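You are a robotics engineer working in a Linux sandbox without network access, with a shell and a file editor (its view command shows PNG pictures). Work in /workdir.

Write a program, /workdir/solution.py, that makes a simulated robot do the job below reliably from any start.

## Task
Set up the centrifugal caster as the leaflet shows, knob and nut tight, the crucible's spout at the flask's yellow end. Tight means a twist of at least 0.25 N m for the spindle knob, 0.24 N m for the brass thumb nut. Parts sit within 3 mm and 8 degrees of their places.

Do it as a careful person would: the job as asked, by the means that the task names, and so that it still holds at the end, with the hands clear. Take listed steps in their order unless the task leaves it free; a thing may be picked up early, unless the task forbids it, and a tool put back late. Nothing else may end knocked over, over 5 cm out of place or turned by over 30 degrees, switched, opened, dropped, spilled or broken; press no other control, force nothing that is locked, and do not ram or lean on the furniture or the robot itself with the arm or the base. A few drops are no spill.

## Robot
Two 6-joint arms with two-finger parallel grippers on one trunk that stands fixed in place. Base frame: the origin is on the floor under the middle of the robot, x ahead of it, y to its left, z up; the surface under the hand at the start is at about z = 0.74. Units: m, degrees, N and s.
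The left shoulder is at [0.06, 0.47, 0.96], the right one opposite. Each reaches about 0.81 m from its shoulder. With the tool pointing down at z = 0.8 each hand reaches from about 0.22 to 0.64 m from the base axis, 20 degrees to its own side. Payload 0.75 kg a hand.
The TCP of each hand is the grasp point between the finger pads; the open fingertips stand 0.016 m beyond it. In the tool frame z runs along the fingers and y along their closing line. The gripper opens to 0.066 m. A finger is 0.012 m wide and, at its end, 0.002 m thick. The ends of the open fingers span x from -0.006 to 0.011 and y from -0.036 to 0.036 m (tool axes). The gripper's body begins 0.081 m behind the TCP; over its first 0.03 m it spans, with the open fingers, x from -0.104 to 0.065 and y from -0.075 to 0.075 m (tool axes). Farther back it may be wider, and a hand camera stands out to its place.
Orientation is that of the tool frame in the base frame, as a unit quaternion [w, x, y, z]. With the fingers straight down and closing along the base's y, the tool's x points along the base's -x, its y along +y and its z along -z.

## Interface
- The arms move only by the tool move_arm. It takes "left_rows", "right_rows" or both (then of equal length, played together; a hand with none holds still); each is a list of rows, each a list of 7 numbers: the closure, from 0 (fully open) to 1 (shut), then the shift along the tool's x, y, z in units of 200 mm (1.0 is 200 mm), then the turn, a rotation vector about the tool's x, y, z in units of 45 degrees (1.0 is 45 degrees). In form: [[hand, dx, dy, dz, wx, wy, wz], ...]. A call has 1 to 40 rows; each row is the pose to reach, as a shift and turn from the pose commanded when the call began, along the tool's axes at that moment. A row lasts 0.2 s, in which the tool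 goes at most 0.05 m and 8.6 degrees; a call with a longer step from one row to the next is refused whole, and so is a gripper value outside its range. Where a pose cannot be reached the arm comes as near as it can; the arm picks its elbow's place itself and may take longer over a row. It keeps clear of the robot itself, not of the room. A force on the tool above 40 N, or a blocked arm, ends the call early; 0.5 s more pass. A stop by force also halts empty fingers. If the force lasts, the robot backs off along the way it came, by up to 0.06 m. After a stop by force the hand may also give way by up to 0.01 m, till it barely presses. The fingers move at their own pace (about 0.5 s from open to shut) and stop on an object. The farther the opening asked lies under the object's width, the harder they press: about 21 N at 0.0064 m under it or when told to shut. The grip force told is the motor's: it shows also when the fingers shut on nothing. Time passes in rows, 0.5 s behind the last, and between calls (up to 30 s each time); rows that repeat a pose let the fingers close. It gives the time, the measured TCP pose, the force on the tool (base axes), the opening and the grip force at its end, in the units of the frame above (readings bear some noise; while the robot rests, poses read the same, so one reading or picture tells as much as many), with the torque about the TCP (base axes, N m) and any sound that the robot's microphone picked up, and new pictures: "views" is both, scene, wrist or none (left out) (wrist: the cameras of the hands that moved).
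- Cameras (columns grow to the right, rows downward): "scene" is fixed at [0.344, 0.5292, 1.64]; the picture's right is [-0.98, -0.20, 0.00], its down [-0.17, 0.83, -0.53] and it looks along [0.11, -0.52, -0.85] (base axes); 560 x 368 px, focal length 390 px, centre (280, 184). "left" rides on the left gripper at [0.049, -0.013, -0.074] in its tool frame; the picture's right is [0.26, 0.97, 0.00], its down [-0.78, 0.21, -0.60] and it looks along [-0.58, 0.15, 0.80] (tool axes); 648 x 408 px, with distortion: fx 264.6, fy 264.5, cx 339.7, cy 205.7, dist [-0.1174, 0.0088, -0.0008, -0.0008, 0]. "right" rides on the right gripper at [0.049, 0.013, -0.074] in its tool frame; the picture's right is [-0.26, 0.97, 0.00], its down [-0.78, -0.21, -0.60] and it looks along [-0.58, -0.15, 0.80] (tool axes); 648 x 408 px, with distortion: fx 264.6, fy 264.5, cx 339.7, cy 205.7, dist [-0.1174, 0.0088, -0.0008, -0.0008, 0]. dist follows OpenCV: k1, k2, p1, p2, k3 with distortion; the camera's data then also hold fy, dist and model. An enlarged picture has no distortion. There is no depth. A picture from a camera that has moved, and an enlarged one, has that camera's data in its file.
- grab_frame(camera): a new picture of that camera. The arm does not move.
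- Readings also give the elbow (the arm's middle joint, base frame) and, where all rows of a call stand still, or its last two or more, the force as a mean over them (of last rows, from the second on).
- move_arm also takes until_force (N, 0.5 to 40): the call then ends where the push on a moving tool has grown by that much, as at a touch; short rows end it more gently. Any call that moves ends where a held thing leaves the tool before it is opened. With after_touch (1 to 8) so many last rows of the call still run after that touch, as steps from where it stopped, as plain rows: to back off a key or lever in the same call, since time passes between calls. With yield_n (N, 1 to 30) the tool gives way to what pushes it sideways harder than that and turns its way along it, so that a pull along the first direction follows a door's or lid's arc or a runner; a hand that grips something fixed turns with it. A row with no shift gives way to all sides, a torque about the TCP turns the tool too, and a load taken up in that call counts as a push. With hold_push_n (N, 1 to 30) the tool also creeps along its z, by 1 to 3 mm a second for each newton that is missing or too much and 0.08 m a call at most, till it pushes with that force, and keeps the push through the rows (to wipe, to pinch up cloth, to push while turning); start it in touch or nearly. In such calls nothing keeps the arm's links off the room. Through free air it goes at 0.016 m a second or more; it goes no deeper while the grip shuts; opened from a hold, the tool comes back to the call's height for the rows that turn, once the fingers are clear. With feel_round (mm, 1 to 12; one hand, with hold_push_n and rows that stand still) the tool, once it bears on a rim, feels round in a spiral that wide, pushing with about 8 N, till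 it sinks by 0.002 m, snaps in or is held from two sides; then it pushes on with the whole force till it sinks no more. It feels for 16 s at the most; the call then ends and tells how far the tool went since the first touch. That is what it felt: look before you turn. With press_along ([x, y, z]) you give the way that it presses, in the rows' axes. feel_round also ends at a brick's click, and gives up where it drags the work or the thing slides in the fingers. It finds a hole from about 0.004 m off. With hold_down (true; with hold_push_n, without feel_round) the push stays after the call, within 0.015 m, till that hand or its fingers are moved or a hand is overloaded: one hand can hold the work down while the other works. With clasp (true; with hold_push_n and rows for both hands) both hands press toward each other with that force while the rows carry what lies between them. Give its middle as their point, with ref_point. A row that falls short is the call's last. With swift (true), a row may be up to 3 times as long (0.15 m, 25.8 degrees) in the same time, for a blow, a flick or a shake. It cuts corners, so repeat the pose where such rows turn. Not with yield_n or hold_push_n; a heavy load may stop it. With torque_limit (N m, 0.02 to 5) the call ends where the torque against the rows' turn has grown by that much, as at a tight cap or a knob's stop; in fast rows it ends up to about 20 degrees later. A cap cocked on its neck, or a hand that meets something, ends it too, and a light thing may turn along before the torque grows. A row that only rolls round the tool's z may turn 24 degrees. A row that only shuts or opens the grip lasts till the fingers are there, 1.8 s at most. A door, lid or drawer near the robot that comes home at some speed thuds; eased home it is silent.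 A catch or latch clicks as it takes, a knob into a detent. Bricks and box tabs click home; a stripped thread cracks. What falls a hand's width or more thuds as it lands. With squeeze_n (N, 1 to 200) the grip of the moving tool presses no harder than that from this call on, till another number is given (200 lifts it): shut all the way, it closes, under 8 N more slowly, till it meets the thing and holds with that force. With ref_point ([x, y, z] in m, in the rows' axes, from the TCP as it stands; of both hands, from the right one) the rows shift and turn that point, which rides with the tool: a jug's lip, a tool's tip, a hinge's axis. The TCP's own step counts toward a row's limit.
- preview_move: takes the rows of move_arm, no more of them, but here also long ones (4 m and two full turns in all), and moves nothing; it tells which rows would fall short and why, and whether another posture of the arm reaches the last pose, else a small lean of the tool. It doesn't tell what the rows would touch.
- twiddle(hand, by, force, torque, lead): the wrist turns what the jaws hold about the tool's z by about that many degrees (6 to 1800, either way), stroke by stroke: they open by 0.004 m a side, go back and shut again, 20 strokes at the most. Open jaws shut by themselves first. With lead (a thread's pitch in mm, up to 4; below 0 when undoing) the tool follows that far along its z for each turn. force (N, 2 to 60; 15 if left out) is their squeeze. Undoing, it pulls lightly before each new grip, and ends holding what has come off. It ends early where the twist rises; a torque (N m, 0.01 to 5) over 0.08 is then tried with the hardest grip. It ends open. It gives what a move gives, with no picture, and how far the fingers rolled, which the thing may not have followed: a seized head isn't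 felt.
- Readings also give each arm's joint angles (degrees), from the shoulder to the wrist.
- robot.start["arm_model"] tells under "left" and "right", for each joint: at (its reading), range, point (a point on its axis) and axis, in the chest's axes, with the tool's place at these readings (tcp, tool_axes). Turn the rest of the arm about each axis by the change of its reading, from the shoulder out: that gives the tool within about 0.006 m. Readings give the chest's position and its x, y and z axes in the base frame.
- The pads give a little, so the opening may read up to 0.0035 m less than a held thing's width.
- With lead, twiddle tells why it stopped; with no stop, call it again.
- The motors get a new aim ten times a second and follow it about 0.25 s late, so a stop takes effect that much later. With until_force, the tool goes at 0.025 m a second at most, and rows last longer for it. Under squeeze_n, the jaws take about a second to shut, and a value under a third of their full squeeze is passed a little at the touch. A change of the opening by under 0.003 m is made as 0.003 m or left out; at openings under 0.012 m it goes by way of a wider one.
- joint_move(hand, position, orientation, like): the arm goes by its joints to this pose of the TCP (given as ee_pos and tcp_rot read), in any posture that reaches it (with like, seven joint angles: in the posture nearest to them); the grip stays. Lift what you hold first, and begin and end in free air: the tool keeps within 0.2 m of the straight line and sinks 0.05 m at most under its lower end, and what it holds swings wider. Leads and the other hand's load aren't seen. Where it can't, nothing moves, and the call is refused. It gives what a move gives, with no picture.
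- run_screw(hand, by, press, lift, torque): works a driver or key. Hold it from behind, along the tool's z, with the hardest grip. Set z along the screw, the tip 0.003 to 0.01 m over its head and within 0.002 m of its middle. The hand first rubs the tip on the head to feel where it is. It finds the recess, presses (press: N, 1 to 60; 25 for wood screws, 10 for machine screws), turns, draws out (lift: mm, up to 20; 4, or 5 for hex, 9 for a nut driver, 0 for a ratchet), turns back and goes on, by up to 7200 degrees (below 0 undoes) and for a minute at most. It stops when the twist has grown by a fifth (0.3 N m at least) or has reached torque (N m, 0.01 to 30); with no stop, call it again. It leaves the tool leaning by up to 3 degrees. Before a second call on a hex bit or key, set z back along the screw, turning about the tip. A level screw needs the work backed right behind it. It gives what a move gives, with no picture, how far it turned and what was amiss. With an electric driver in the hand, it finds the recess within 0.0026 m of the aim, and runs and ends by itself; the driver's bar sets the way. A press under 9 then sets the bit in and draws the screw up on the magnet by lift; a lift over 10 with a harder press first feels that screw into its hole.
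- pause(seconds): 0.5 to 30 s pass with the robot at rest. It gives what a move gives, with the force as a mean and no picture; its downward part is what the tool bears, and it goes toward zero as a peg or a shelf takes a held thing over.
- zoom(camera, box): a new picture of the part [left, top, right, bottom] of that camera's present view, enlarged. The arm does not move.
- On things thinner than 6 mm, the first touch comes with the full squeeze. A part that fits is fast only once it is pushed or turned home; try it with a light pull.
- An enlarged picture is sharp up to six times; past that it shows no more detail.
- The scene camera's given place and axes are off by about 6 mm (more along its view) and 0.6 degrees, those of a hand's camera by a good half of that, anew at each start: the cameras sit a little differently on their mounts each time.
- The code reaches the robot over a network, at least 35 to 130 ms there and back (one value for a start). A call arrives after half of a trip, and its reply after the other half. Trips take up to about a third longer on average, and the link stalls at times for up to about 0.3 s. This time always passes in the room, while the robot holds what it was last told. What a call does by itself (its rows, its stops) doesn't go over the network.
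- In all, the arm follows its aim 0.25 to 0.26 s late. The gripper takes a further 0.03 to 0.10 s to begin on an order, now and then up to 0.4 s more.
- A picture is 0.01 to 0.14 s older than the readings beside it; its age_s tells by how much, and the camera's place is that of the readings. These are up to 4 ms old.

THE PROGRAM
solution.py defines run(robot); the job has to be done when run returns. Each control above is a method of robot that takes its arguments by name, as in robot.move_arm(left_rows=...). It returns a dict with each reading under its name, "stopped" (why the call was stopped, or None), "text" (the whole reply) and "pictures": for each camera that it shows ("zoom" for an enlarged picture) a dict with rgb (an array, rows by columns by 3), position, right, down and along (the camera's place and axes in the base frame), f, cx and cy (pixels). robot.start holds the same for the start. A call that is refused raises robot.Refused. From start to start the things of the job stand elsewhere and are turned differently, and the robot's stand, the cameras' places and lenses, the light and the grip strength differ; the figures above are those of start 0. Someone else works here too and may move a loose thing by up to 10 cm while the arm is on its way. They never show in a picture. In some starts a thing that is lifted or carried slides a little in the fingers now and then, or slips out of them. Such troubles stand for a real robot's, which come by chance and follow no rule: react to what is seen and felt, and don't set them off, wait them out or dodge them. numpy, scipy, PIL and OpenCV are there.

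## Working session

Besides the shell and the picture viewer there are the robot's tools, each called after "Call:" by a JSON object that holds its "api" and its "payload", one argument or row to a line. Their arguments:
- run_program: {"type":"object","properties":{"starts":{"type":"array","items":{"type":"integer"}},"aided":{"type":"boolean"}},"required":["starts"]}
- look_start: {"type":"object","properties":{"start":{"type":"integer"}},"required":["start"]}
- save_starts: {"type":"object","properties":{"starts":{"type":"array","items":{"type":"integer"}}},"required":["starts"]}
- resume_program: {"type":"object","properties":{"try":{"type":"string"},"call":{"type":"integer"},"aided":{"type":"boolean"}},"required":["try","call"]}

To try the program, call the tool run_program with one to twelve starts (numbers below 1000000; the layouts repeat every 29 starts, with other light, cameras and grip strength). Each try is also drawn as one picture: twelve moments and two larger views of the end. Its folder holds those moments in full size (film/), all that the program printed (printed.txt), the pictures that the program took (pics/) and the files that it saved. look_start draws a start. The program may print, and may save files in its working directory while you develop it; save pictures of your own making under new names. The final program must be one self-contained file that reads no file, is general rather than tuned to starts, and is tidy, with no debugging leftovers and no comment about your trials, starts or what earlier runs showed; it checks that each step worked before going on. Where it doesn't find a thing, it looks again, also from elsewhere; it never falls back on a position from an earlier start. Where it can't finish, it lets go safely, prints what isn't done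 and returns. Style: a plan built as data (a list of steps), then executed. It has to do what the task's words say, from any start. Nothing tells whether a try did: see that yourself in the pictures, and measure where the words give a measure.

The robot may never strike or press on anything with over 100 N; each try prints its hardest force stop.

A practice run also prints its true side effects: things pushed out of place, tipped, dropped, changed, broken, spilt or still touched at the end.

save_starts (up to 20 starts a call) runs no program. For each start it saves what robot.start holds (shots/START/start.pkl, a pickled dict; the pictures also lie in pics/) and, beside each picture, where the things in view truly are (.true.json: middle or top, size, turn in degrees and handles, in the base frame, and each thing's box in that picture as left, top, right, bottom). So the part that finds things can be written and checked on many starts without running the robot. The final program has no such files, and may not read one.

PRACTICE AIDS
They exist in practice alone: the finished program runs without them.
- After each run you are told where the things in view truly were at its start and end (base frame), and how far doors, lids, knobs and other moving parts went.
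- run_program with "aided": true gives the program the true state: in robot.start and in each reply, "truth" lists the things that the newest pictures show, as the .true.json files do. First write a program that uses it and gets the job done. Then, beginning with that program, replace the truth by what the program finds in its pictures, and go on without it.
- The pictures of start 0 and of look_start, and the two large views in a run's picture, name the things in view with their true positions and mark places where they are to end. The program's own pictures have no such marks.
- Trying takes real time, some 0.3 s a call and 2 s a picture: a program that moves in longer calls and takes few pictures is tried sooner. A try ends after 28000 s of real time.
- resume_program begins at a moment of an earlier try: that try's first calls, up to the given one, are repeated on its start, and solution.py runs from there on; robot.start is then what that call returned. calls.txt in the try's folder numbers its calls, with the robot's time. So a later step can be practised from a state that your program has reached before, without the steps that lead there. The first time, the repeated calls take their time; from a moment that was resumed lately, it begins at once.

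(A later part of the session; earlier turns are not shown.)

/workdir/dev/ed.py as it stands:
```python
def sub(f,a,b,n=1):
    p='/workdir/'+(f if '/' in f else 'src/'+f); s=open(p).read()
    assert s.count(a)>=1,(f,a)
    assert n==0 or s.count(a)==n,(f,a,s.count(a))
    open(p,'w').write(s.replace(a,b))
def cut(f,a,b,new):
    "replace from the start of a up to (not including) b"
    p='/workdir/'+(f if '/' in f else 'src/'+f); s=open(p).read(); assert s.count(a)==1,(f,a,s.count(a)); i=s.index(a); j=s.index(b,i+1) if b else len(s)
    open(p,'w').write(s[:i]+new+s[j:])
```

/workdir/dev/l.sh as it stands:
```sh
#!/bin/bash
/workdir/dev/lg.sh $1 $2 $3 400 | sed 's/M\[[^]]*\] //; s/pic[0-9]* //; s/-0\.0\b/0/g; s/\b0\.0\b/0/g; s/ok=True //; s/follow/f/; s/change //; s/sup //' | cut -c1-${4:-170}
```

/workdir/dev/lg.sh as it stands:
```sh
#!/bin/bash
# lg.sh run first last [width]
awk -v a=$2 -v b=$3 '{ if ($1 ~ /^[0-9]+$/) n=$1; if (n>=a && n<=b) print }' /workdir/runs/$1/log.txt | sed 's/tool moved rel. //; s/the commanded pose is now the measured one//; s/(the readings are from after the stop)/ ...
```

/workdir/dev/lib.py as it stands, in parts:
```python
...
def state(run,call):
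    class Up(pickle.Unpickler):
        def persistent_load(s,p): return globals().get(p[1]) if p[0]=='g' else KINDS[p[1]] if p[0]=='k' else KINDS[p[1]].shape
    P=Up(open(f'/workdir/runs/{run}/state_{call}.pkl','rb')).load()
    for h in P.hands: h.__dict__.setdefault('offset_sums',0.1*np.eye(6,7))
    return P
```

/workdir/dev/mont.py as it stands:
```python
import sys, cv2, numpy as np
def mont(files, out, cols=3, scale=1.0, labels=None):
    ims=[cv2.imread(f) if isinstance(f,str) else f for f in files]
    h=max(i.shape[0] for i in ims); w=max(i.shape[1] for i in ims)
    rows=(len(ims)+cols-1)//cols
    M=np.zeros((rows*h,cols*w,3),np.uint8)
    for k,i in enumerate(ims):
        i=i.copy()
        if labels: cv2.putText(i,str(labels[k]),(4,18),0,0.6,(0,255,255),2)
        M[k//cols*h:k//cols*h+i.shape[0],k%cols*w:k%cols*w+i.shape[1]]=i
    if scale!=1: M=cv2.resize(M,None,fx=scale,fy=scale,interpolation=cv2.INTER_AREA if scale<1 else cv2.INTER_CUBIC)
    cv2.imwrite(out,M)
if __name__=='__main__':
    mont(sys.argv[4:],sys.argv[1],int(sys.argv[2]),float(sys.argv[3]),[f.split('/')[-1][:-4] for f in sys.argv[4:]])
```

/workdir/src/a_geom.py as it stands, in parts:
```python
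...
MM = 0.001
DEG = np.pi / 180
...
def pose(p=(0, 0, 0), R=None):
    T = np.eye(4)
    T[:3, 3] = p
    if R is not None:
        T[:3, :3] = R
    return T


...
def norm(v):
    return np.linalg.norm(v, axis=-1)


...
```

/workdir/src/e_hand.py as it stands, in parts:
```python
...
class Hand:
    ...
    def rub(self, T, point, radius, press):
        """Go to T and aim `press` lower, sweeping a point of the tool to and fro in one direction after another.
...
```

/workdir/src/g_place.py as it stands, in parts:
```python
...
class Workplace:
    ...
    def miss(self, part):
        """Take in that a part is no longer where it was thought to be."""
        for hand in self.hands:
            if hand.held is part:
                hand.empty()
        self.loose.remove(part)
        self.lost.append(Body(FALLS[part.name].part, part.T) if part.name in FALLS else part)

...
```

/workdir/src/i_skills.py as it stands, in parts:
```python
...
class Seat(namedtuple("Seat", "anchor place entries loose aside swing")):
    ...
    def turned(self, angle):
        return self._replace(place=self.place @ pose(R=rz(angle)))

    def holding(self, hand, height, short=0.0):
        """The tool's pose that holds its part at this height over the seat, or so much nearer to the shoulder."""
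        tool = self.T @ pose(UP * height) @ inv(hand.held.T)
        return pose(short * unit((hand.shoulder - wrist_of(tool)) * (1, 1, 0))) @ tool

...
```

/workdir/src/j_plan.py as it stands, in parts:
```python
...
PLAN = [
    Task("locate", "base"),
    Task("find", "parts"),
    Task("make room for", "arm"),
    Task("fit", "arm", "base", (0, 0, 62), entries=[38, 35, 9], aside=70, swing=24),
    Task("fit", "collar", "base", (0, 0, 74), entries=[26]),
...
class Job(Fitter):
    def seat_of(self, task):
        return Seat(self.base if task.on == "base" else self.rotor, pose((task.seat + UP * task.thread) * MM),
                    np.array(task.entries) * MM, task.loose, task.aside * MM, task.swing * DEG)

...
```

```bash
cd /workdir; dev/l.sh 052_start135 104 150 150 | grep -v " base "; dev/l.sh 052_start87 77 102 150 | grep -v " base "; grep "FOUND\|TAKE\|DONE" runs/052_start122/log.txt | sed -n '17,40p' | cut -c1-140
```

```text
  104 r held arm 0.83/441 (0 0.1 0)(0 0 -0.1) at (612.4 14.4 850.3) tilt 0.4 true [[0.602, -0.009, 0.883] y-106.0 t0 z[0.849, 0.916]]
  105 r f 3 to (603.8 -13.1 869.8) miss (0.9 0 0.5)(0.3 -0.1 -0.1) F(-9.2 -6.4 -6.3) gap 40.0/31.5
  106 r held arm 0.88/382 (0 -0.2 0)(0.1 0 0.1) at (612.8 13.4 846.8) tilt 1.5 true [[0.601, -0.012, 0.88] y-107.0 t2 z[0.843, 0.917]]
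  107 r rub 3.5 (-10.7 3.6 5.3)->(0 -1.5 -11.2) tilt 4.0 F(-1.0 -1.0 -5.9) gap 39.9/30.9
  108 r held arm 0.88/250 (-10.5 -0.6 -7.0)(3.0 -30.8 -1.9) at (622.2 9.7 841.5) tilt 34.2 true [[0.604, -0.03, 0.861] y-102.0 t34 z[0.741, 0.982]]
fit the arm: the arm has swung too far in the fingers
== RECOVER: call 108 t=166.6
  109 l grip 62 F(-0.7 -0.4 -0.9) gap 62.4/0.1
  110 r f 3 to (602.9 -27.7 858.4) miss (0.7 -1.5 -13.5)(-0.1 0.8 -0.3) F(14.8 7.8 -8.8) gap 39.9/31.0
  111 r f 3 to (594.4 -36.8 850.9) miss (0.5 -0.3 -11.2)(-0.2 0.7 -0.3) F(8.7 4.7 -7.7) gap 39.9/31.0
  112 r f 3 to (585.5 -44.6 845.7) miss (-0.5 1.9 -9.1)(-0.3 0.2 0.2) F(6.7 4.8 -6.9) gap 39.9/31.3
  113 r f 3 to (575.7 -50.3 842.6) miss (1.2 3.9 1.3)(0.2 -0.4 0.2) F(9.9 7.0 -5.7) gap 39.9/31.2
  114 r f 3 to (567.6 -54.0 849.9) miss (-0.3 3.3 1.0)(0.4 -0.1 0.2) F(2.4 3.1 -5.4) gap 39.9/31.1
  115 r f 3 to (558.1 -58.4 856.9) miss (-0.9 2.1 0.6)(0.2 0.1 0.2) F(-0.6 0.7 -6.2) gap 39.9/30.9
  116 r f 3 to (548.0 -64.0 863.6) miss (0.1 3.1 0.2)(0.5 -0.1 0.3) F(5.1 4.5 -5.2) gap 39.9/31.0
  117 r f 3 to (538.9 -68.6 869.7) miss (-0.6 2.8 -0.4)(0.2 0.2 0.1) F(-1.7 1.3 -5.6) gap 39.9/31.0
  118 r f 7 to (538.3 -65.9 929.3) miss (0.7 0.5 -2.9)(0 0.3 -0.2) F(-3.3 -3.6 -7.8) gap 39.9/31.4
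  119 r f 1 to (539.0 -65.4 926.4) miss (-0.2 1.3 1.2)(0.3 -0.2 0.2) F(-2.8 -1.4 -5.7) gap 39.9/31.1
  120 r f 13 to (445.2 5.5 784.5) miss (0.6 0.8 -1.5)(0.1 0.1 0.1) F(1.9 3.2 -5.3) gap 39.9/31.9
  121 r held arm 0.87/460 (1.6 -0.1 1.7)(0.4 5.6 -0.4) at (441.1 24.8 756.5) tilt 5.5 true [[0.439, 0.003, 0.79] y-75.0 t5 z[0.741, 0.838]]
  122 r f 6 to (445.6 4.0 762.6) miss (1.1 1.6 3.1)(0.5 0 0) F(6.7 6.9 -2.3) gap 39.9/31.2
  123 r grip 50 F(11.0 9.2 -3.2) gap 49.9/0
  124 r f 4 to (446.2 4.4 791.8) miss (-1.4 -1.6 -3.5)(-0.3 0.4 0) F(-4.2 -3.3 -1.3) gap 49.9/0.1
  125 r arm 0.86/391 (-0.4 -0.9 -0.6)(0 0 0)
TAKE arm l cost 8.0 w40 lean 47 cant 8 slant 0 at (441.1 26.4 740.0) to (440.0 25.0 740.0)
  126 l grip 54 F(-2.6 -0.4 -2.8) gap 54.3/0
  127 r f 26 to (280.0 -420.0 1060.0) miss (-3.2 0.1 -1.2)(0 0.2 0.1) F(3.2 2.0 1.6) gap 49.9/0
  128 l f 26 to (444.6 7.8 821.1) miss (-0.4 0.8 -0.7)(0.2 0.1 0.1) F(-0.6 0.1 0.2) gap 54.3/0
  129 l arm 0.79/449 (0.7 0 0.6)(0.1 -0.2 0.2)
  130 l f 4 to (444.2 7.9 785.1) miss (-1.3 1.4 -1.5)(0.5 0.2 0.2) F(-2.7 2.5 0.5) gap 54.3/0.1
  131 l arm 0.96/454 (0.2 0.4 -0.4)(-0.1 -0.1 0)
  132 l f 2 to (443.9 7.0 765.1) miss (-0.1 -0.7 -0.5)(0.1 -0.2 -0.2) F(0.6 -1.6 0.8) gap 54.3/0.2
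  133 l arm 0.97/448 (-0.1 0.3 -0.2)(0 0 0)
  134 l f 2 to (443.9 6.9 761.1) miss (-0.4 -0.2 -0.4)(-0.1 0.2 -0.1) F(0.1 -0.5 -0.4) gap 54.3/0.1
  135 l grip 0 F(0.8 -1.3 -0.3) gap 40.6/32.7
  136 l f 3 to (444.1 6.4 783.2) miss (0.8 -1.1 -0.7)(-0.2 0 -0.2) F(1.9 -1.6 -6.6) gap 40.6/33.2
  137 l held arm 0.95/439 (-0.2 0.7 0.2)(-0.1 -0.2 0.3) at (442.0 24.3 761.4) tilt 0.3 true [[0.441, 0.001, 0.794] y-76.0 t0 z[0.761, 0.828]]
  138 l f 1 to (444.8 5.3 782.5) miss (-0.1 0 -0.1)(0 0.2 0.1) F(-3.1 2.0 -4.3) gap 40.6/33.1
  139 l f 5 to (438.2 5.7 781.0) miss (0.7 -1.6 -0.3)(-0.2 0.2 -0.1) F(-5.3 3.2 -4.4) gap 40.6/32.3
  140 l held arm 0.93/438 (0 0.1 0.1)(-0.3 0 0.2) at (440.6 23.2 759.6) tilt 0.2 true [[0.435, -0.001, 0.792] y-90.0 t0 z[0.759, 0.826]]
  141 l f 6 to (438.2 5.8 759.1) miss (2.6 -1.8 2.0)(-0.7 0 0.3) F(-1.9 2.8 -2.6) gap 40.6/32.7
  142 l grip 50 F(0.4 0.2 -2.7) gap 50.4/0
  143 l f 4 to (440.6 4.1 790.9) miss (0.6 0.8 -4.2)(0.1 0 0.3) F(3.0 -2.6 -3.1) gap 50.4/0.1
  144 l arm 0.95/452 (-0.4 0.1 -0.3)(0.1 -0.1 -0.1)
TAKE arm r cost 12.7 w40 lean 47 cant -8 slant 0 at (442.6 23.2 740.0) to (611.6 13.3 802.0)
  145 r grip 54 F(0.4 1.3 -0.9) gap 54.0/0.1
  146 l f 28 to (280.0 420.0 1060.0) miss (-0.4 -1.2 0.3)(-0.5 0.3 -0.2) F(2.3 -0.4 1.4) gap 50.4/0
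  147 r f 28 to (441.5 -5.9 821.1) miss (-1.6 -1.7 1.9)(-0.1 0.2 -0.2) F(-3.1 -2.3 0.8) gap 54.0/0.1
  148 r arm 0.64/395 (0.4 4.0 1.0)(-0.3 0.2 -0.7)
  149 r f 4 to (440.7 -10.3 784.9) miss (-1.5 -1.4 -0.2)(-0.3 0.1 0.1) F(-3.9 -3.1 1.5) gap 54.0/0.1
  150 r arm 0.90/460 (-0.4 -3.7 -0.2)(0.4 -0.1 -0.2)
  77 l rub 3.0 (-9.0 -4.0 6.2)->(1.2 -0.9 -0.7) tilt 8.7 F(-3.6 1.8 1.0) gap 40.0/32.6
  78 l held arm 0.91/430 (-0.7 0 -0.5)(0 1.8 0.1) at (556.3 51.4 840.4) tilt 7.4 true [[0.566, 0.043, 0.875] y-74.0 t8 z[0.826, 0.924]]
  79 l f 5 to (549.9 31.8 861.6) miss (0.4 -2.2 4.3)(-0.5 -0.2 -0.2) F(5.2 -2.5 -4.7) gap 40.0/32.8
  80 l held arm 0.90/430 (0.1 0 -0.2)(0.1 0 -0.1) at (545.3 47.1 850.3) tilt 1.5 true [[0.56, 0.036, 0.883] y-74.0 t1 z[0.848, 0.919]]
fit the arm: row 22 steps farther than a row can; nothing moved
== RECOVER: call 80 t=126.2
  81 l f 3 to (541.5 37.7 872.0) miss (-1.4 1.5 -14.3)(0.4 1.0 0.1) F(10.4 -6.1 -9.4) gap 40.0/32.4
  82 l f 3 to (531.1 47.3 863.7) miss (-1.0 0.4 -0.4)(-0.2 0.2 0.2) F(-1.0 1.3 -6.1) gap 40.0/33.1
  83 l f 3 to (521.1 55.7 869.3) miss (0.6 -0.6 -2.9)(0 -0.1 -0.1) F(3.1 -2.4 -7.1) gap 40.0/33.1
  84 l f 3 to (512.9 63.1 872.4) miss (0.9 -0.4 -0.1)(-0.1 0.2 0.2) F(1.8 -0.1 -6.2) gap 40.0/32.9
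  85 l f 7 to (513.8 62.7 932.3) miss (-0.2 -0.7 -0.8)(0 0 -0.2) F(-0.1 1.0 -5.7) gap 40.0/32.9
  86 l f 1 to (513.6 62.0 936.0) miss (0.4 -0.7 -1.8)(0 0 -0.1) F(3.4 -0.7 -6.3) gap 40.0/32.9
   STOPPED move_arm stopped in row 35 (left hand): the held thing left the tool; 
   SOUND heard: thud
  87 l f 38 to (360.2 192.9 776.0) miss (-2.9 3.5 61.6)(0.8 0.2 0.2) F(-1.3 1.7 0.6) gap 0/25.7
fit the arm: the left arm stopped: stopped in row 35 (left hand): the held thing left the tool; 
== RECOVER: call 87 t=145.4
  88 l grip 12 F(-0.7 1.3 0.5) gap 12.2/0
  89 JUMP
  90 l grip 66 F(2.7 -2.4 -1.2) gap 65.9/0.1
  91 l f 29 to (290.0 220.0 1020.0) miss (-2.6 2.7 1.0)(0 0.1 0) F(-1.3 1.4 -0.6) gap 65.9/0
  93 FOUND arm () 0.77/500 at (355.7 179.5 740.2) yaw 89 tilt 1 true [[0.364, 0.202, 0.773] y89.0 t0 z[0.74, 0.806]]
TAKE arm l cost 4.6 w40 lean 40 cant 4 slant 0 at (355.8 179.4 740.0) to (544.7 49.1 802.0)
  94 l grip 54 F(-1.5 1.9 -2.4) gap 54.1/0
  95 l f 26 to (356.7 199.7 819.9) miss (-1.8 -0.3 0.4)(0.3 0.2 0) F(4.0 -5.3 -0.3) gap 54.1/0
  96 l arm 0.87/465 (0.2 -1.2 0.3)(-0.1 0.3 0)
  97 l f 4 to (356.3 200.7 783.9) miss (-1.4 2.1 0.1)(0.2 0.4 0) F(0.9 -1.0 -0.7) gap 54.1/0
  98 l arm 0.89/439 (0.2 0.4 0)(-0.1 0.2 0)
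  99 l f 3 to (355.9 200.2 763.9) miss (-1.4 0.9 0.5)(0.1 0.2 0.1) F(1.5 -0.9 -0.2) gap 54.1/0.1
  100 l arm 0.92/459 (-0.2 -0.3 0.3)(-0.1 0 0)
  101 l f 2 to (356.1 200.4 759.9) miss (-1.6 0.4 -0.3)(0.1 0.3 0) F(1.6 -2.4 -1.4) gap 54.1/0.1
  102 l f 1 to (356.1 200.4 759.9) miss (-1.1 0.3 -0.5)(0 0.2 -0.1) F(4.9 -8.9 0) gap 53.8/0
TAKE crucible on its right side r cost 3.9 w53 lean 44 cant 0 slant 0 at (334.2 -187.1 740.0) to (334.2 -187.1 746.6)
  94 FOUND crucible () sup 0.85/249 at (351.8 -180.8 739.0) yaw -75 tilt 1 true [[0.355, -0.177, 0.758] y-75.0 t0 z[0.74, 0.776]]
TAKE knock nut 15 0 l cost 3.6 w30 lean 48 cant 0 slant 0 at (442.9 290.6 740.0) to (360.0 200.0 754.8)
  201 FOUND nut on its rim, rolled 0 degrees () sup 0.90/141 at (368.4 200.0 738.0) yaw -180 tilt 6 true [[0.367, 0.212, 0.756] y-90.0 t90 z
  203 FOUND nut on its rim, rolled 15 degrees () sup 0.94/142 at (367.0 199.5 741.7) yaw 180 tilt 0 true [[0.367, 0.212, 0.756] y-90.0 t90 z
TAKE knock nut 195 90 l cost 2.2 w30 lean 32 cant -0 slant 0 at (367.6 200.5 740.0) to (340.0 175.0 744.6)
  230 FOUND nut () sup 0.70/136 at (349.4 178.3 735.5) yaw 16 tilt 1 true [[0.351, 0.189, 0.747] y-45.0 t180 z[0.74, 0.754]]
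  231 FOUND nut on its head () sup 0.81/178 at (349.2 178.2 739.5) yaw 31 tilt 1 true [[0.351, 0.189, 0.747] y-45.0 t180 z[0.74, 0.754]]
TAKE nut on its head l cost 2.4 w30 lean 48 cant 0 slant 0 at (349.1 178.2 740.0) to (340.0 225.0 754.9)
  275 FOUND nut on its rim, rolled 0 degrees () sup 0.81/165 at (346.1 223.6 740.2) yaw -1 tilt 4 true [[0.35, 0.234, 0.756] y89.0 t90 z[0.7
  276 FOUND nut on its rim, rolled 15 degrees () sup 0.82/161 at (346.2 222.1 740.5) yaw -1 tilt 2 true [[0.35, 0.234, 0.756] y89.0 t90 z[0.
TAKE nut on its rim, rolled 0 degrees l cost 2.1 w30 lean 32 cant 0 slant 0 at (346.2 223.7 740.0) to (346.2 223.7 745.9)
  300 FOUND nut () sup 0.77/131 at (366.4 226.5 739.7) yaw 26 tilt 0 true [[0.368, 0.238, 0.747] y86.0 t0 z[0.74, 0.754]]
```

View /workdir/runs/052_start135/film.png

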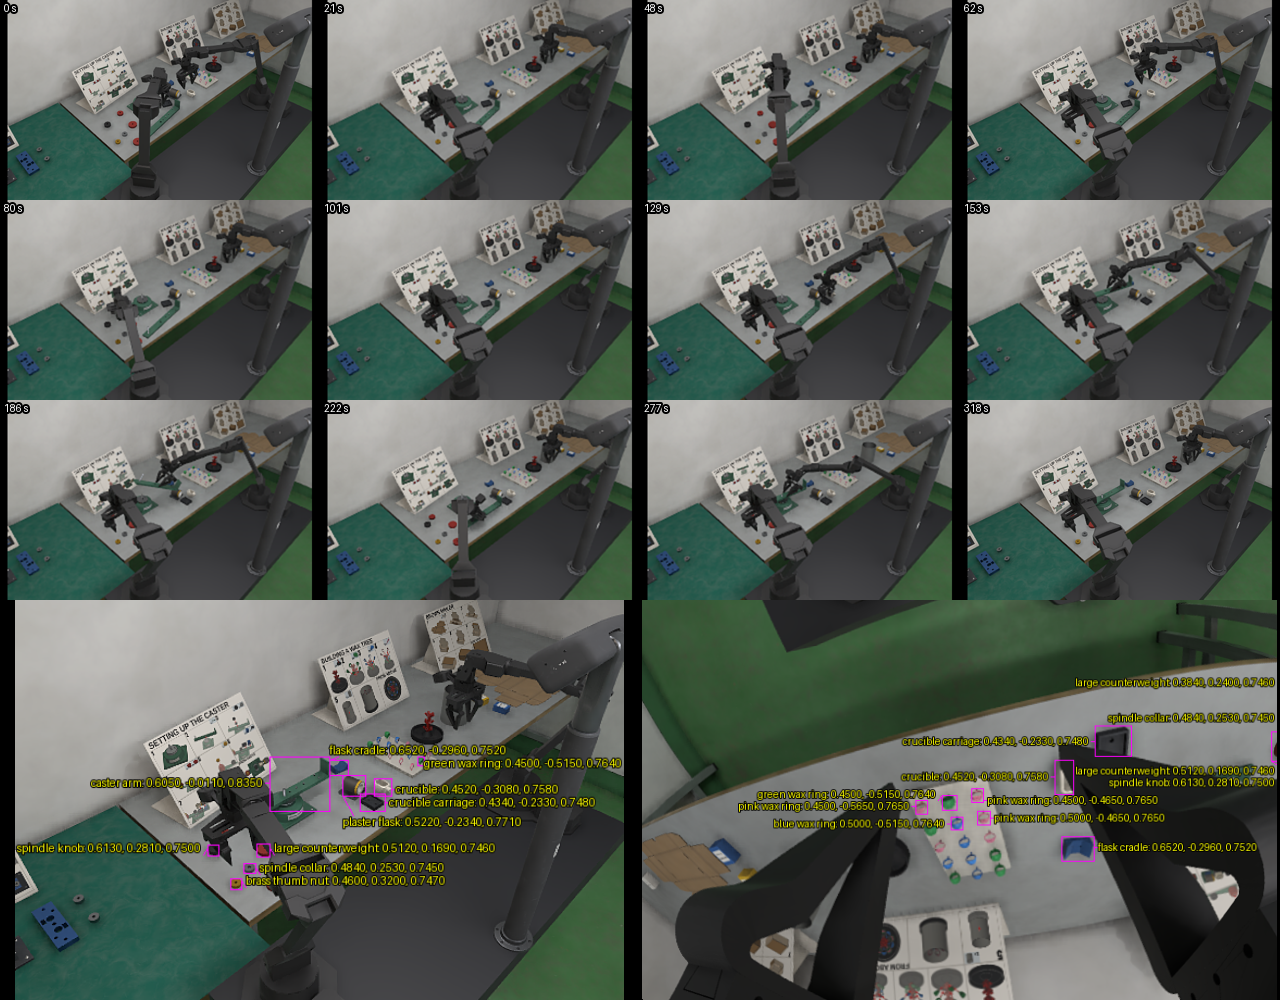

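```bash
cd /workdir/dev; cat > t105.py <<'E'
from lib import *
P=state('052_start87',80); h=P.hands[0]
class Rb:
    def move_arm(s,**k):
        r=np.array(k['left_rows']); d=np.diff(np.vstack([r[:1]*0,r])[:,1:],axis=0)
        print(len(r),(norm(d[:,:3])*200).round(0),(norm(d[:,3:])*45).round(1)); raise SystemExit
h.robot=Rb(); print(h.q/DEG)
seat=P.seat_of(PLAN[3]); seat=seat.turned(seat.miss(h)[5])
T=seat.holding(h,0.0385,0.003); T=pose((h.T@h.held.T)[:3,1]*0.014*int(sys.argv[1]))@T
h.rub(T,h.held.T[:3,3],float(sys.argv[2])*MM,0.008)
E
python3 t105.py 1 6; python3 t105.py 0 6;  python3 t105.py 0 3.5
```

```text
[-32.4645  47.7122  68.7843 -62.0408  35.4627  84.1776]
40 [ 8. 10. 10. 12.  5. 10.  8.  8.  2.  7. 16. 26. 33. 33. 27. 33. 23. 18. 11. 31. 48. 62. 39. 41. 42. 43. 37. 37. 36. 66. 57. 44. 28. 10. 39. 37. 38. 42. 35. 35.] [ 2.6  2.8  4.1  6.2  2.7  6.6  2.6  5.1  5.1  6.   6.8  8.   3.1  3.1  2.8  8.1  6.7  5.8  8.2  8.9 10.4 11.9  7.3  7.5  7.6  7.6  6.5  6.5  6.5 12.2 11.1  9.7  8.3  7.8  4.6
  4.4  5.2  6.5  3.4  3.4]
[-32.4645  47.7122  68.7843 -62.0408  35.4627  84.1776]
39 [3. 3. 3. 4. 6. 5. 2. 5. 5. 2. 3. 5. 2. 1. 0. 2. 5. 3. 3. 5. 1. 1. 1. 1. 4. 2. 4. 4. 4. 3. 3. 5. 3. 1. 2. 3. 3. 2. 5.] [1.  1.  0.7 0.6 1.7 2.7 0.5 2.6 2.4 1.6 2.4 2.4 3.4 2.5 1.1 4.  3.9 2.4 2.6 3.9 4.3 2.1 1.8 4.4 4.2 2.6 2.7 4.2 4.6 1.8 2.4 4.3 3.2 2.3 2.2 2.8 2.9 0.8 3.1]
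[-32.4645  47.7122  68.7843 -62.0408  35.4627  84.1776]
39 [3. 3. 3. 4. 4. 4. 1. 3. 3. 1. 2. 3. 1. 0. 1. 1. 2. 2. 1. 2. 1. 0. 0. 1. 2. 1. 2. 2. 2. 1. 1. 2. 2. 0. 1. 2. 2. 1. 3.] [0.9 0.8 0.4 0.3 1.1 1.7 0.3 1.5 1.4 0.9 1.4 1.4 2.  1.4 0.7 2.3 2.2 1.3 1.5 2.3 2.5 1.3 1.1 2.6 2.4 1.5 1.5 2.4 2.7 1.1 1.4 2.5 1.9 1.4 1.3 1.6 1.7 0.4 1.8]
```

```bash
cd /workdir; grep -n "wiggle" -B25 -A15 src/e_hand.py | sed -n 1,120p; cat dev/mk.sh; cat dev/t105.py
```

```text
241-
242-    def go(self, T, across=5 * MM, height=6 * MM, pace=0.02, tries=7):
243-        """Go straight to T and correct till the tool is within these distances of it, aiming beyond it where
244-        friction keeps the tool too high or too low."""
245-        beyond = 0.0
246-        for attempt in range(tries):
247-            goal = self.eased(T)
248-            miss = self.T[:3, 3] - goal[:3, 3]
249-            if norm(miss[:2]) < across and abs(miss[2]) < height and norm(between(self.T, goal)[3:]) < 1.2 * DEG:
250-                break
251-            if attempt > 1:
252-                beyond -= 0.5 * np.clip(miss[2], -3 * MM, 3 * MM)
253-                across, height = across + 0.3 * MM, height + 0.5 * MM
254-            self.follow(self.line(raised(goal, beyond), pace))
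255-
256-    def rub(self, T, point, radius, press):
257-        """Go to T and aim `press` lower, sweeping a point of the tool to and fro in one direction after another.
258-        The shoulder presses; under a heavy load, which would take it too far, the elbow does."""
259-        heavy = self.load > HEAVY
260-        q = self.readings_for(raised(self.eased(raised(T, -press), heavy), 0 if heavy else press))
261-        true, points, axes = chain(self.shoulder, q + self.errors.at(q, self.load)[:6])
262-        lever = np.c_[np.cross(axes, apply(true, point) - points), axes @ true[:3, 2]].T
263-        t = np.arange(1, 39)[:, None]
264-        sweeps = radius * np.sin(t * np.pi / 4) * np.c_[np.cos(t * np.pi / 38), np.sin(t * np.pi / 38), 0 * t]
265-        rolls = radius / 0.17 * np.sin(t * np.pi / 2.6)
266:        wiggle = np.c_[0 * t, 0 * t, np.linalg.solve(lever[:, 2:], np.c_[sweeps, rolls].T).T]
267-        aim = q - self.lag(q, np.eye(6)[2 if heavy else 1])
268-        aim[1] -= 0 if heavy else press / lever[2, 1]
269:        self.send(list(np.clip(self.aim + np.minimum(t / 6, 1) * (aim + wiggle - self.aim), *JOINT_RANGE)) + [aim])
270-
271-    def effort(self, q, load):
272-        """The share of its strength that the shoulder needs to lift the arm with a load."""
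273-        T, points, _ = chain(self.shoulder, q)
274-        out = ([points[2], points[3], T[:3, 3]] - self.shoulder) @ rz(q[0])[:, 0]
275-        return out @ (9.5, 8.0, 3.5 + 9.81 * load) / self.strength
276-
277-    def lifts(self, q, load):
278-        return self.effort(q, load) < 0.96
279-
280-    def reaches(self, T):
281-        _, lift, bend, *_ = self.readings_for(T)
282-        return lift < JOINT_RANGE[1, 1] and bend > JOINT_RANGE[0, 2] + 1.5 * DEG
283-
284-    def gets_to(self, T):
#!/bin/bash
cd /workdir
if [ -z "$1" ]; then cat src/*.py > solution.py; else cat src/*.py dev/rec.py "$@" > solution.py; fi
python3 -c "exec(open('solution.py').read())"
from lib import *
P=state('052_start87',80); h=P.hands[0]
class Rb:
    def move_arm(s,**k):
        r=np.array(k['left_rows']); d=np.diff(np.vstack([r[:1]*0,r])[:,1:],axis=0)
        print(len(r),(norm(d[:,:3])*200).round(0),(norm(d[:,3:])*45).round(1)); raise SystemExit
h.robot=Rb(); print(h.q/DEG)
seat=P.seat_of(PLAN[3]); seat=seat.turned(seat.miss(h)[5])
T=seat.holding(h,0.0385,0.003); T=pose((h.T@h.held.T)[:3,1]*0.014*int(sys.argv[1]))@T
h.rub(T,h.held.T[:3,3],float(sys.argv[2])*MM,0.008)
```

```bash
cd /workdir/dev; python3 t105.py 1 6 | tail -8; python3 t105.py 0 3.5 | tail -8; python3 t105.py 0 6 | tail -8
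cat > /tmp/e1.py <<'EOF'
from ed import *
sub('e_hand.py',"""np.c_[sweeps, rolls].T).T]
""","""np.c_[sweeps, rolls].T).T]
        wiggle /= np.maximum(1, abs(wiggle).max(1, keepdims=True) / (12 * DEG))
""")
EOF
PYTHONPATH=. python3 /tmp/e1.py; cat lib.py | head -20; echo ----;  python3 t105.py 1 6 | tail -8; python3 t105.py 0 3.5 | tail -8; python3 t105.py 0 6 | tail -8
```

```text
[-32.4645  47.7122  68.7843 -62.0408  35.4627  84.1776]
40 [ 8. 10. 10. 12.  5. 10.  8.  8.  2.  7. 16. 26. 33. 33. 27. 33. 23. 18. 11. 31. 48. 62. 39. 41. 42. 43. 37. 37. 36. 66. 57. 44. 28. 10. 39. 37. 38. 42. 35. 35.] [ 2.6  2.8  4.1  6.2  2.7  6.6  2.6  5.1  5.1  6.   6.8  8.   3.1  3.1  2.8  8.1  6.7  5.8  8.2  8.9 10.4 11.9  7.3  7.5  7.6  7.6  6.5  6.5  6.5 12.2 11.1  9.7  8.3  7.8  4.6
  4.4  5.2  6.5  3.4  3.4]
[-32.4645  47.7122  68.7843 -62.0408  35.4627  84.1776]
39 [3. 3. 3. 4. 4. 4. 1. 3. 3. 1. 2. 3. 1. 0. 1. 1. 2. 2. 1. 2. 1. 0. 0. 1. 2. 1. 2. 2. 2. 1. 1. 2. 2. 0. 1. 2. 2. 1. 3.] [0.9 0.8 0.4 0.3 1.1 1.7 0.3 1.5 1.4 0.9 1.4 1.4 2.  1.4 0.7 2.3 2.2 1.3 1.5 2.3 2.5 1.3 1.1 2.6 2.4 1.5 1.5 2.4 2.7 1.1 1.4 2.5 1.9 1.4 1.3 1.6 1.7 0.4 1.8]
[-32.4645  47.7122  68.7843 -62.0408  35.4627  84.1776]
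39 [3. 3. 3. 4. 6. 5. 2. 5. 5. 2. 3. 5. 2. 1. 0. 2. 5. 3. 3. 5. 1. 1. 1. 1. 4. 2. 4. 4. 4. 3. 3. 5. 3. 1. 2. 3. 3. 2. 5.] [1.  1.  0.7 0.6 1.7 2.7 0.5 2.6 2.4 1.6 2.4 2.4 3.4 2.5 1.1 4.  3.9 2.4 2.6 3.9 4.3 2.1 1.8 4.4 4.2 2.6 2.7 4.2 4.6 1.8 2.4 4.3 3.2 2.3 2.2 2.8 2.9 0.8 3.1]
import glob,json,pickle,sys,os,time
sys.path.insert(0,'/workdir/dev')
from mont import mont
for _f in sorted(glob.glob('/workdir/src/*.py')): exec(compile(open(_f).read(),_f,'exec'),globals())
np.set_printoptions(precision=4,suppress=True,linewidth=180)
def load(f):
    d=json.load(open(f[:-4]+'.json')); d={k:(np.array(v) if isinstance(v,list) else v) for k,v in d.items()}
    d['rgb']=cv2.imread(f)[...,::-1].copy(); return d
def draw(pic,carrier,bodies,screens=(),s=2,gain=1.4):
    im=cv2.resize(np.clip(pic.rgb[...,::-1]*float(gain),0,255).astype(np.uint8),None,fx=s,fy=s,interpolation=cv2.INTER_CUBIC)
    cols=[(0,255,255),(255,0,255),(255,255,0),(0,128,255),(0,255,0)]
    for k,b in enumerate(bodies):
        _,uv,_=outline(pic,carrier,b,list(bodies)+list(screens),900)
        for u,v in (uv+.5)*s-.5: cv2.circle(im,(int(u*16),int(v*16)),12 if s>1 else 6,cols[k%5],-1,cv2.LINE_AA if s>1 else 8,4)
    return im
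def backproj(d,uv,z):
    C=camera_pose(d); uv=np.array(uv,float); r=np.c_[(uv-[d['cx'],d['cy']])/d['f'],np.ones(len(uv))]@C[:3,:3].T
    return C[:3,3]+r*((z-C[2,3])/r[:,2])[:,None]
def runlog(run):
    L=pickle.load(open(f'/workdir/runs/{run}/log.pkl','rb')); fs=sorted(glob.glob(f'/workdir/runs/{run}/pics/*_zoom.png'),key=lambda f:int(f.split('/')[-1].split('_')[0])); k=0; last=L[0][2]
----
[-32.4645  47.7122  68.7843 -62.0408  35.4627  84.1776]
39 [3. 3. 3. 5. 5. 7. 2. 1. 4. 0. 0. 4. 4. 0. 0. 3. 3. 0. 0. 3. 3. 0. 0. 3. 3. 0. 0. 3. 4. 0. 0. 4. 3. 0. 0. 3. 4. 0. 4.] [2.2 2.1 1.9 4.2 2.7 3.6 0.5 4.4 4.3 0.3 0.3 4.8 4.4 0.2 0.  4.2 4.5 0.2 0.2 4.5 4.6 0.1 0.  4.5 4.4 0.1 0.2 4.6 4.2 0.  0.1 4.3 4.7 0.2 0.2 4.3 4.4 0.1 4.1]
[-32.4645  47.7122  68.7843 -62.0408  35.4627  84.1776]
39 [3. 3. 3. 4. 4. 4. 1. 3. 3. 1. 2. 3. 1. 0. 1. 1. 2. 2. 1. 2. 1. 0. 0. 1. 2. 1. 2. 2. 2. 1. 1. 2. 2. 0. 1. 2. 2. 1. 3.] [0.9 0.8 0.4 0.3 1.1 1.7 0.3 1.5 1.4 0.9 1.4 1.4 2.  1.4 0.7 2.3 2.2 1.3 1.5 2.3 2.5 1.3 1.1 2.6 2.4 1.5 1.5 2.4 2.7 1.1 1.4 2.5 1.9 1.4 1.3 1.6 1.7 0.4 1.8]
[-32.4645  47.7122  68.7843 -62.0408  35.4627  84.1776]
39 [3. 3. 3. 4. 6. 5. 2. 5. 5. 2. 3. 5. 2. 1. 0. 2. 5. 1. 1. 5. 1. 0. 1. 1. 4. 1. 2. 4. 4. 2. 2. 5. 3. 1. 2. 3. 3. 2. 5.] [1.  1.  0.7 0.6 1.7 2.7 0.5 2.6 2.4 1.6 2.4 2.4 3.4 2.5 1.1 4.  3.9 1.8 2.1 3.9 4.3 0.9 0.5 4.4 4.  1.9 2.  4.2 4.6 1.2 1.7 4.3 3.2 2.3 2.2 2.8 2.9 0.8 3.1]
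```

```bash
cd /workdir; sed -i 's|keepdims=True) / (12 \* DEG))|keepdims=True) / (15 * DEG))|' src/e_hand.py; cd dev; python3 t105.py 1 6 | tail -1; python3 t105.py 0 6 | tail -1; cd ..; cp -r src bak/src_14; dev/mk.sh; cp solution.py bak/solution_14.py; wc solution.py; awk 'length>120' solution.py; grep -n "^import\|^from" solution.py; python3 -m pyflakes solution.py 2>&1 | head; grep -n "print(\|open(\|truth\|pickle" solution.py
```

```text
39 [3. 3. 3. 7. 5. 8. 2. 2. 5. 0. 0. 6. 5. 0. 0. 5. 5. 0. 0. 5. 4. 0. 0. 4. 4. 0. 0. 5. 6. 0. 0. 6. 5. 0. 0. 4. 5. 0. 6.] [2.1 2.  1.7 4.7 2.7 4.3 0.6 5.4 5.4 0.4 0.4 5.9 5.3 0.2 0.  5.1 5.6 0.2 0.2 5.5 5.5 0.1 0.  5.4 5.5 0.2 0.2 5.7 5.2 0.1 0.1 5.2 5.8 0.3 0.3 5.5 5.3 0.1 5.1]
39 [3. 3. 3. 4. 6. 5. 2. 5. 5. 2. 3. 5. 2. 1. 0. 2. 5. 3. 3. 5. 1. 1. 0. 1. 4. 2. 3. 4. 4. 3. 3. 5. 3. 1. 2. 3. 3. 2. 5.] [1.  1.  0.7 0.6 1.7 2.7 0.5 2.6 2.4 1.6 2.4 2.4 3.4 2.5 1.1 4.  3.9 2.4 2.6 3.9 4.3 1.5 1.1 4.4 4.2 2.5 2.5 4.2 4.6 1.8 2.4 4.3 3.2 2.3 2.2 2.8 2.9 0.8 3.1]
  2333  15221 119053 solution.py
7:from collections import Counter, namedtuple
8:from contextlib import contextmanager, suppress
9:from functools import cached_property, lru_cache
10:from heapq import heappop, heappush
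11:from itertools import dropwhile, islice, product
12:from operator import itemgetter
14:import cv2
15:import numpy as np
16:from scipy.spatial import ConvexHull, KDTree
17:from scipy.spatial.transform import Rotation
python3.13: No module named pyflakes
2150:        print(f"tipping up the {part.name}")
2215:            print(f"fit the {part.name}: {trouble}")
2313:                print(f"{task.action} the {task.part}: {trouble}")
2332:    print("Not done: " + "; ".join(f"{task.action} the {task.part}" for task in left) if left
```

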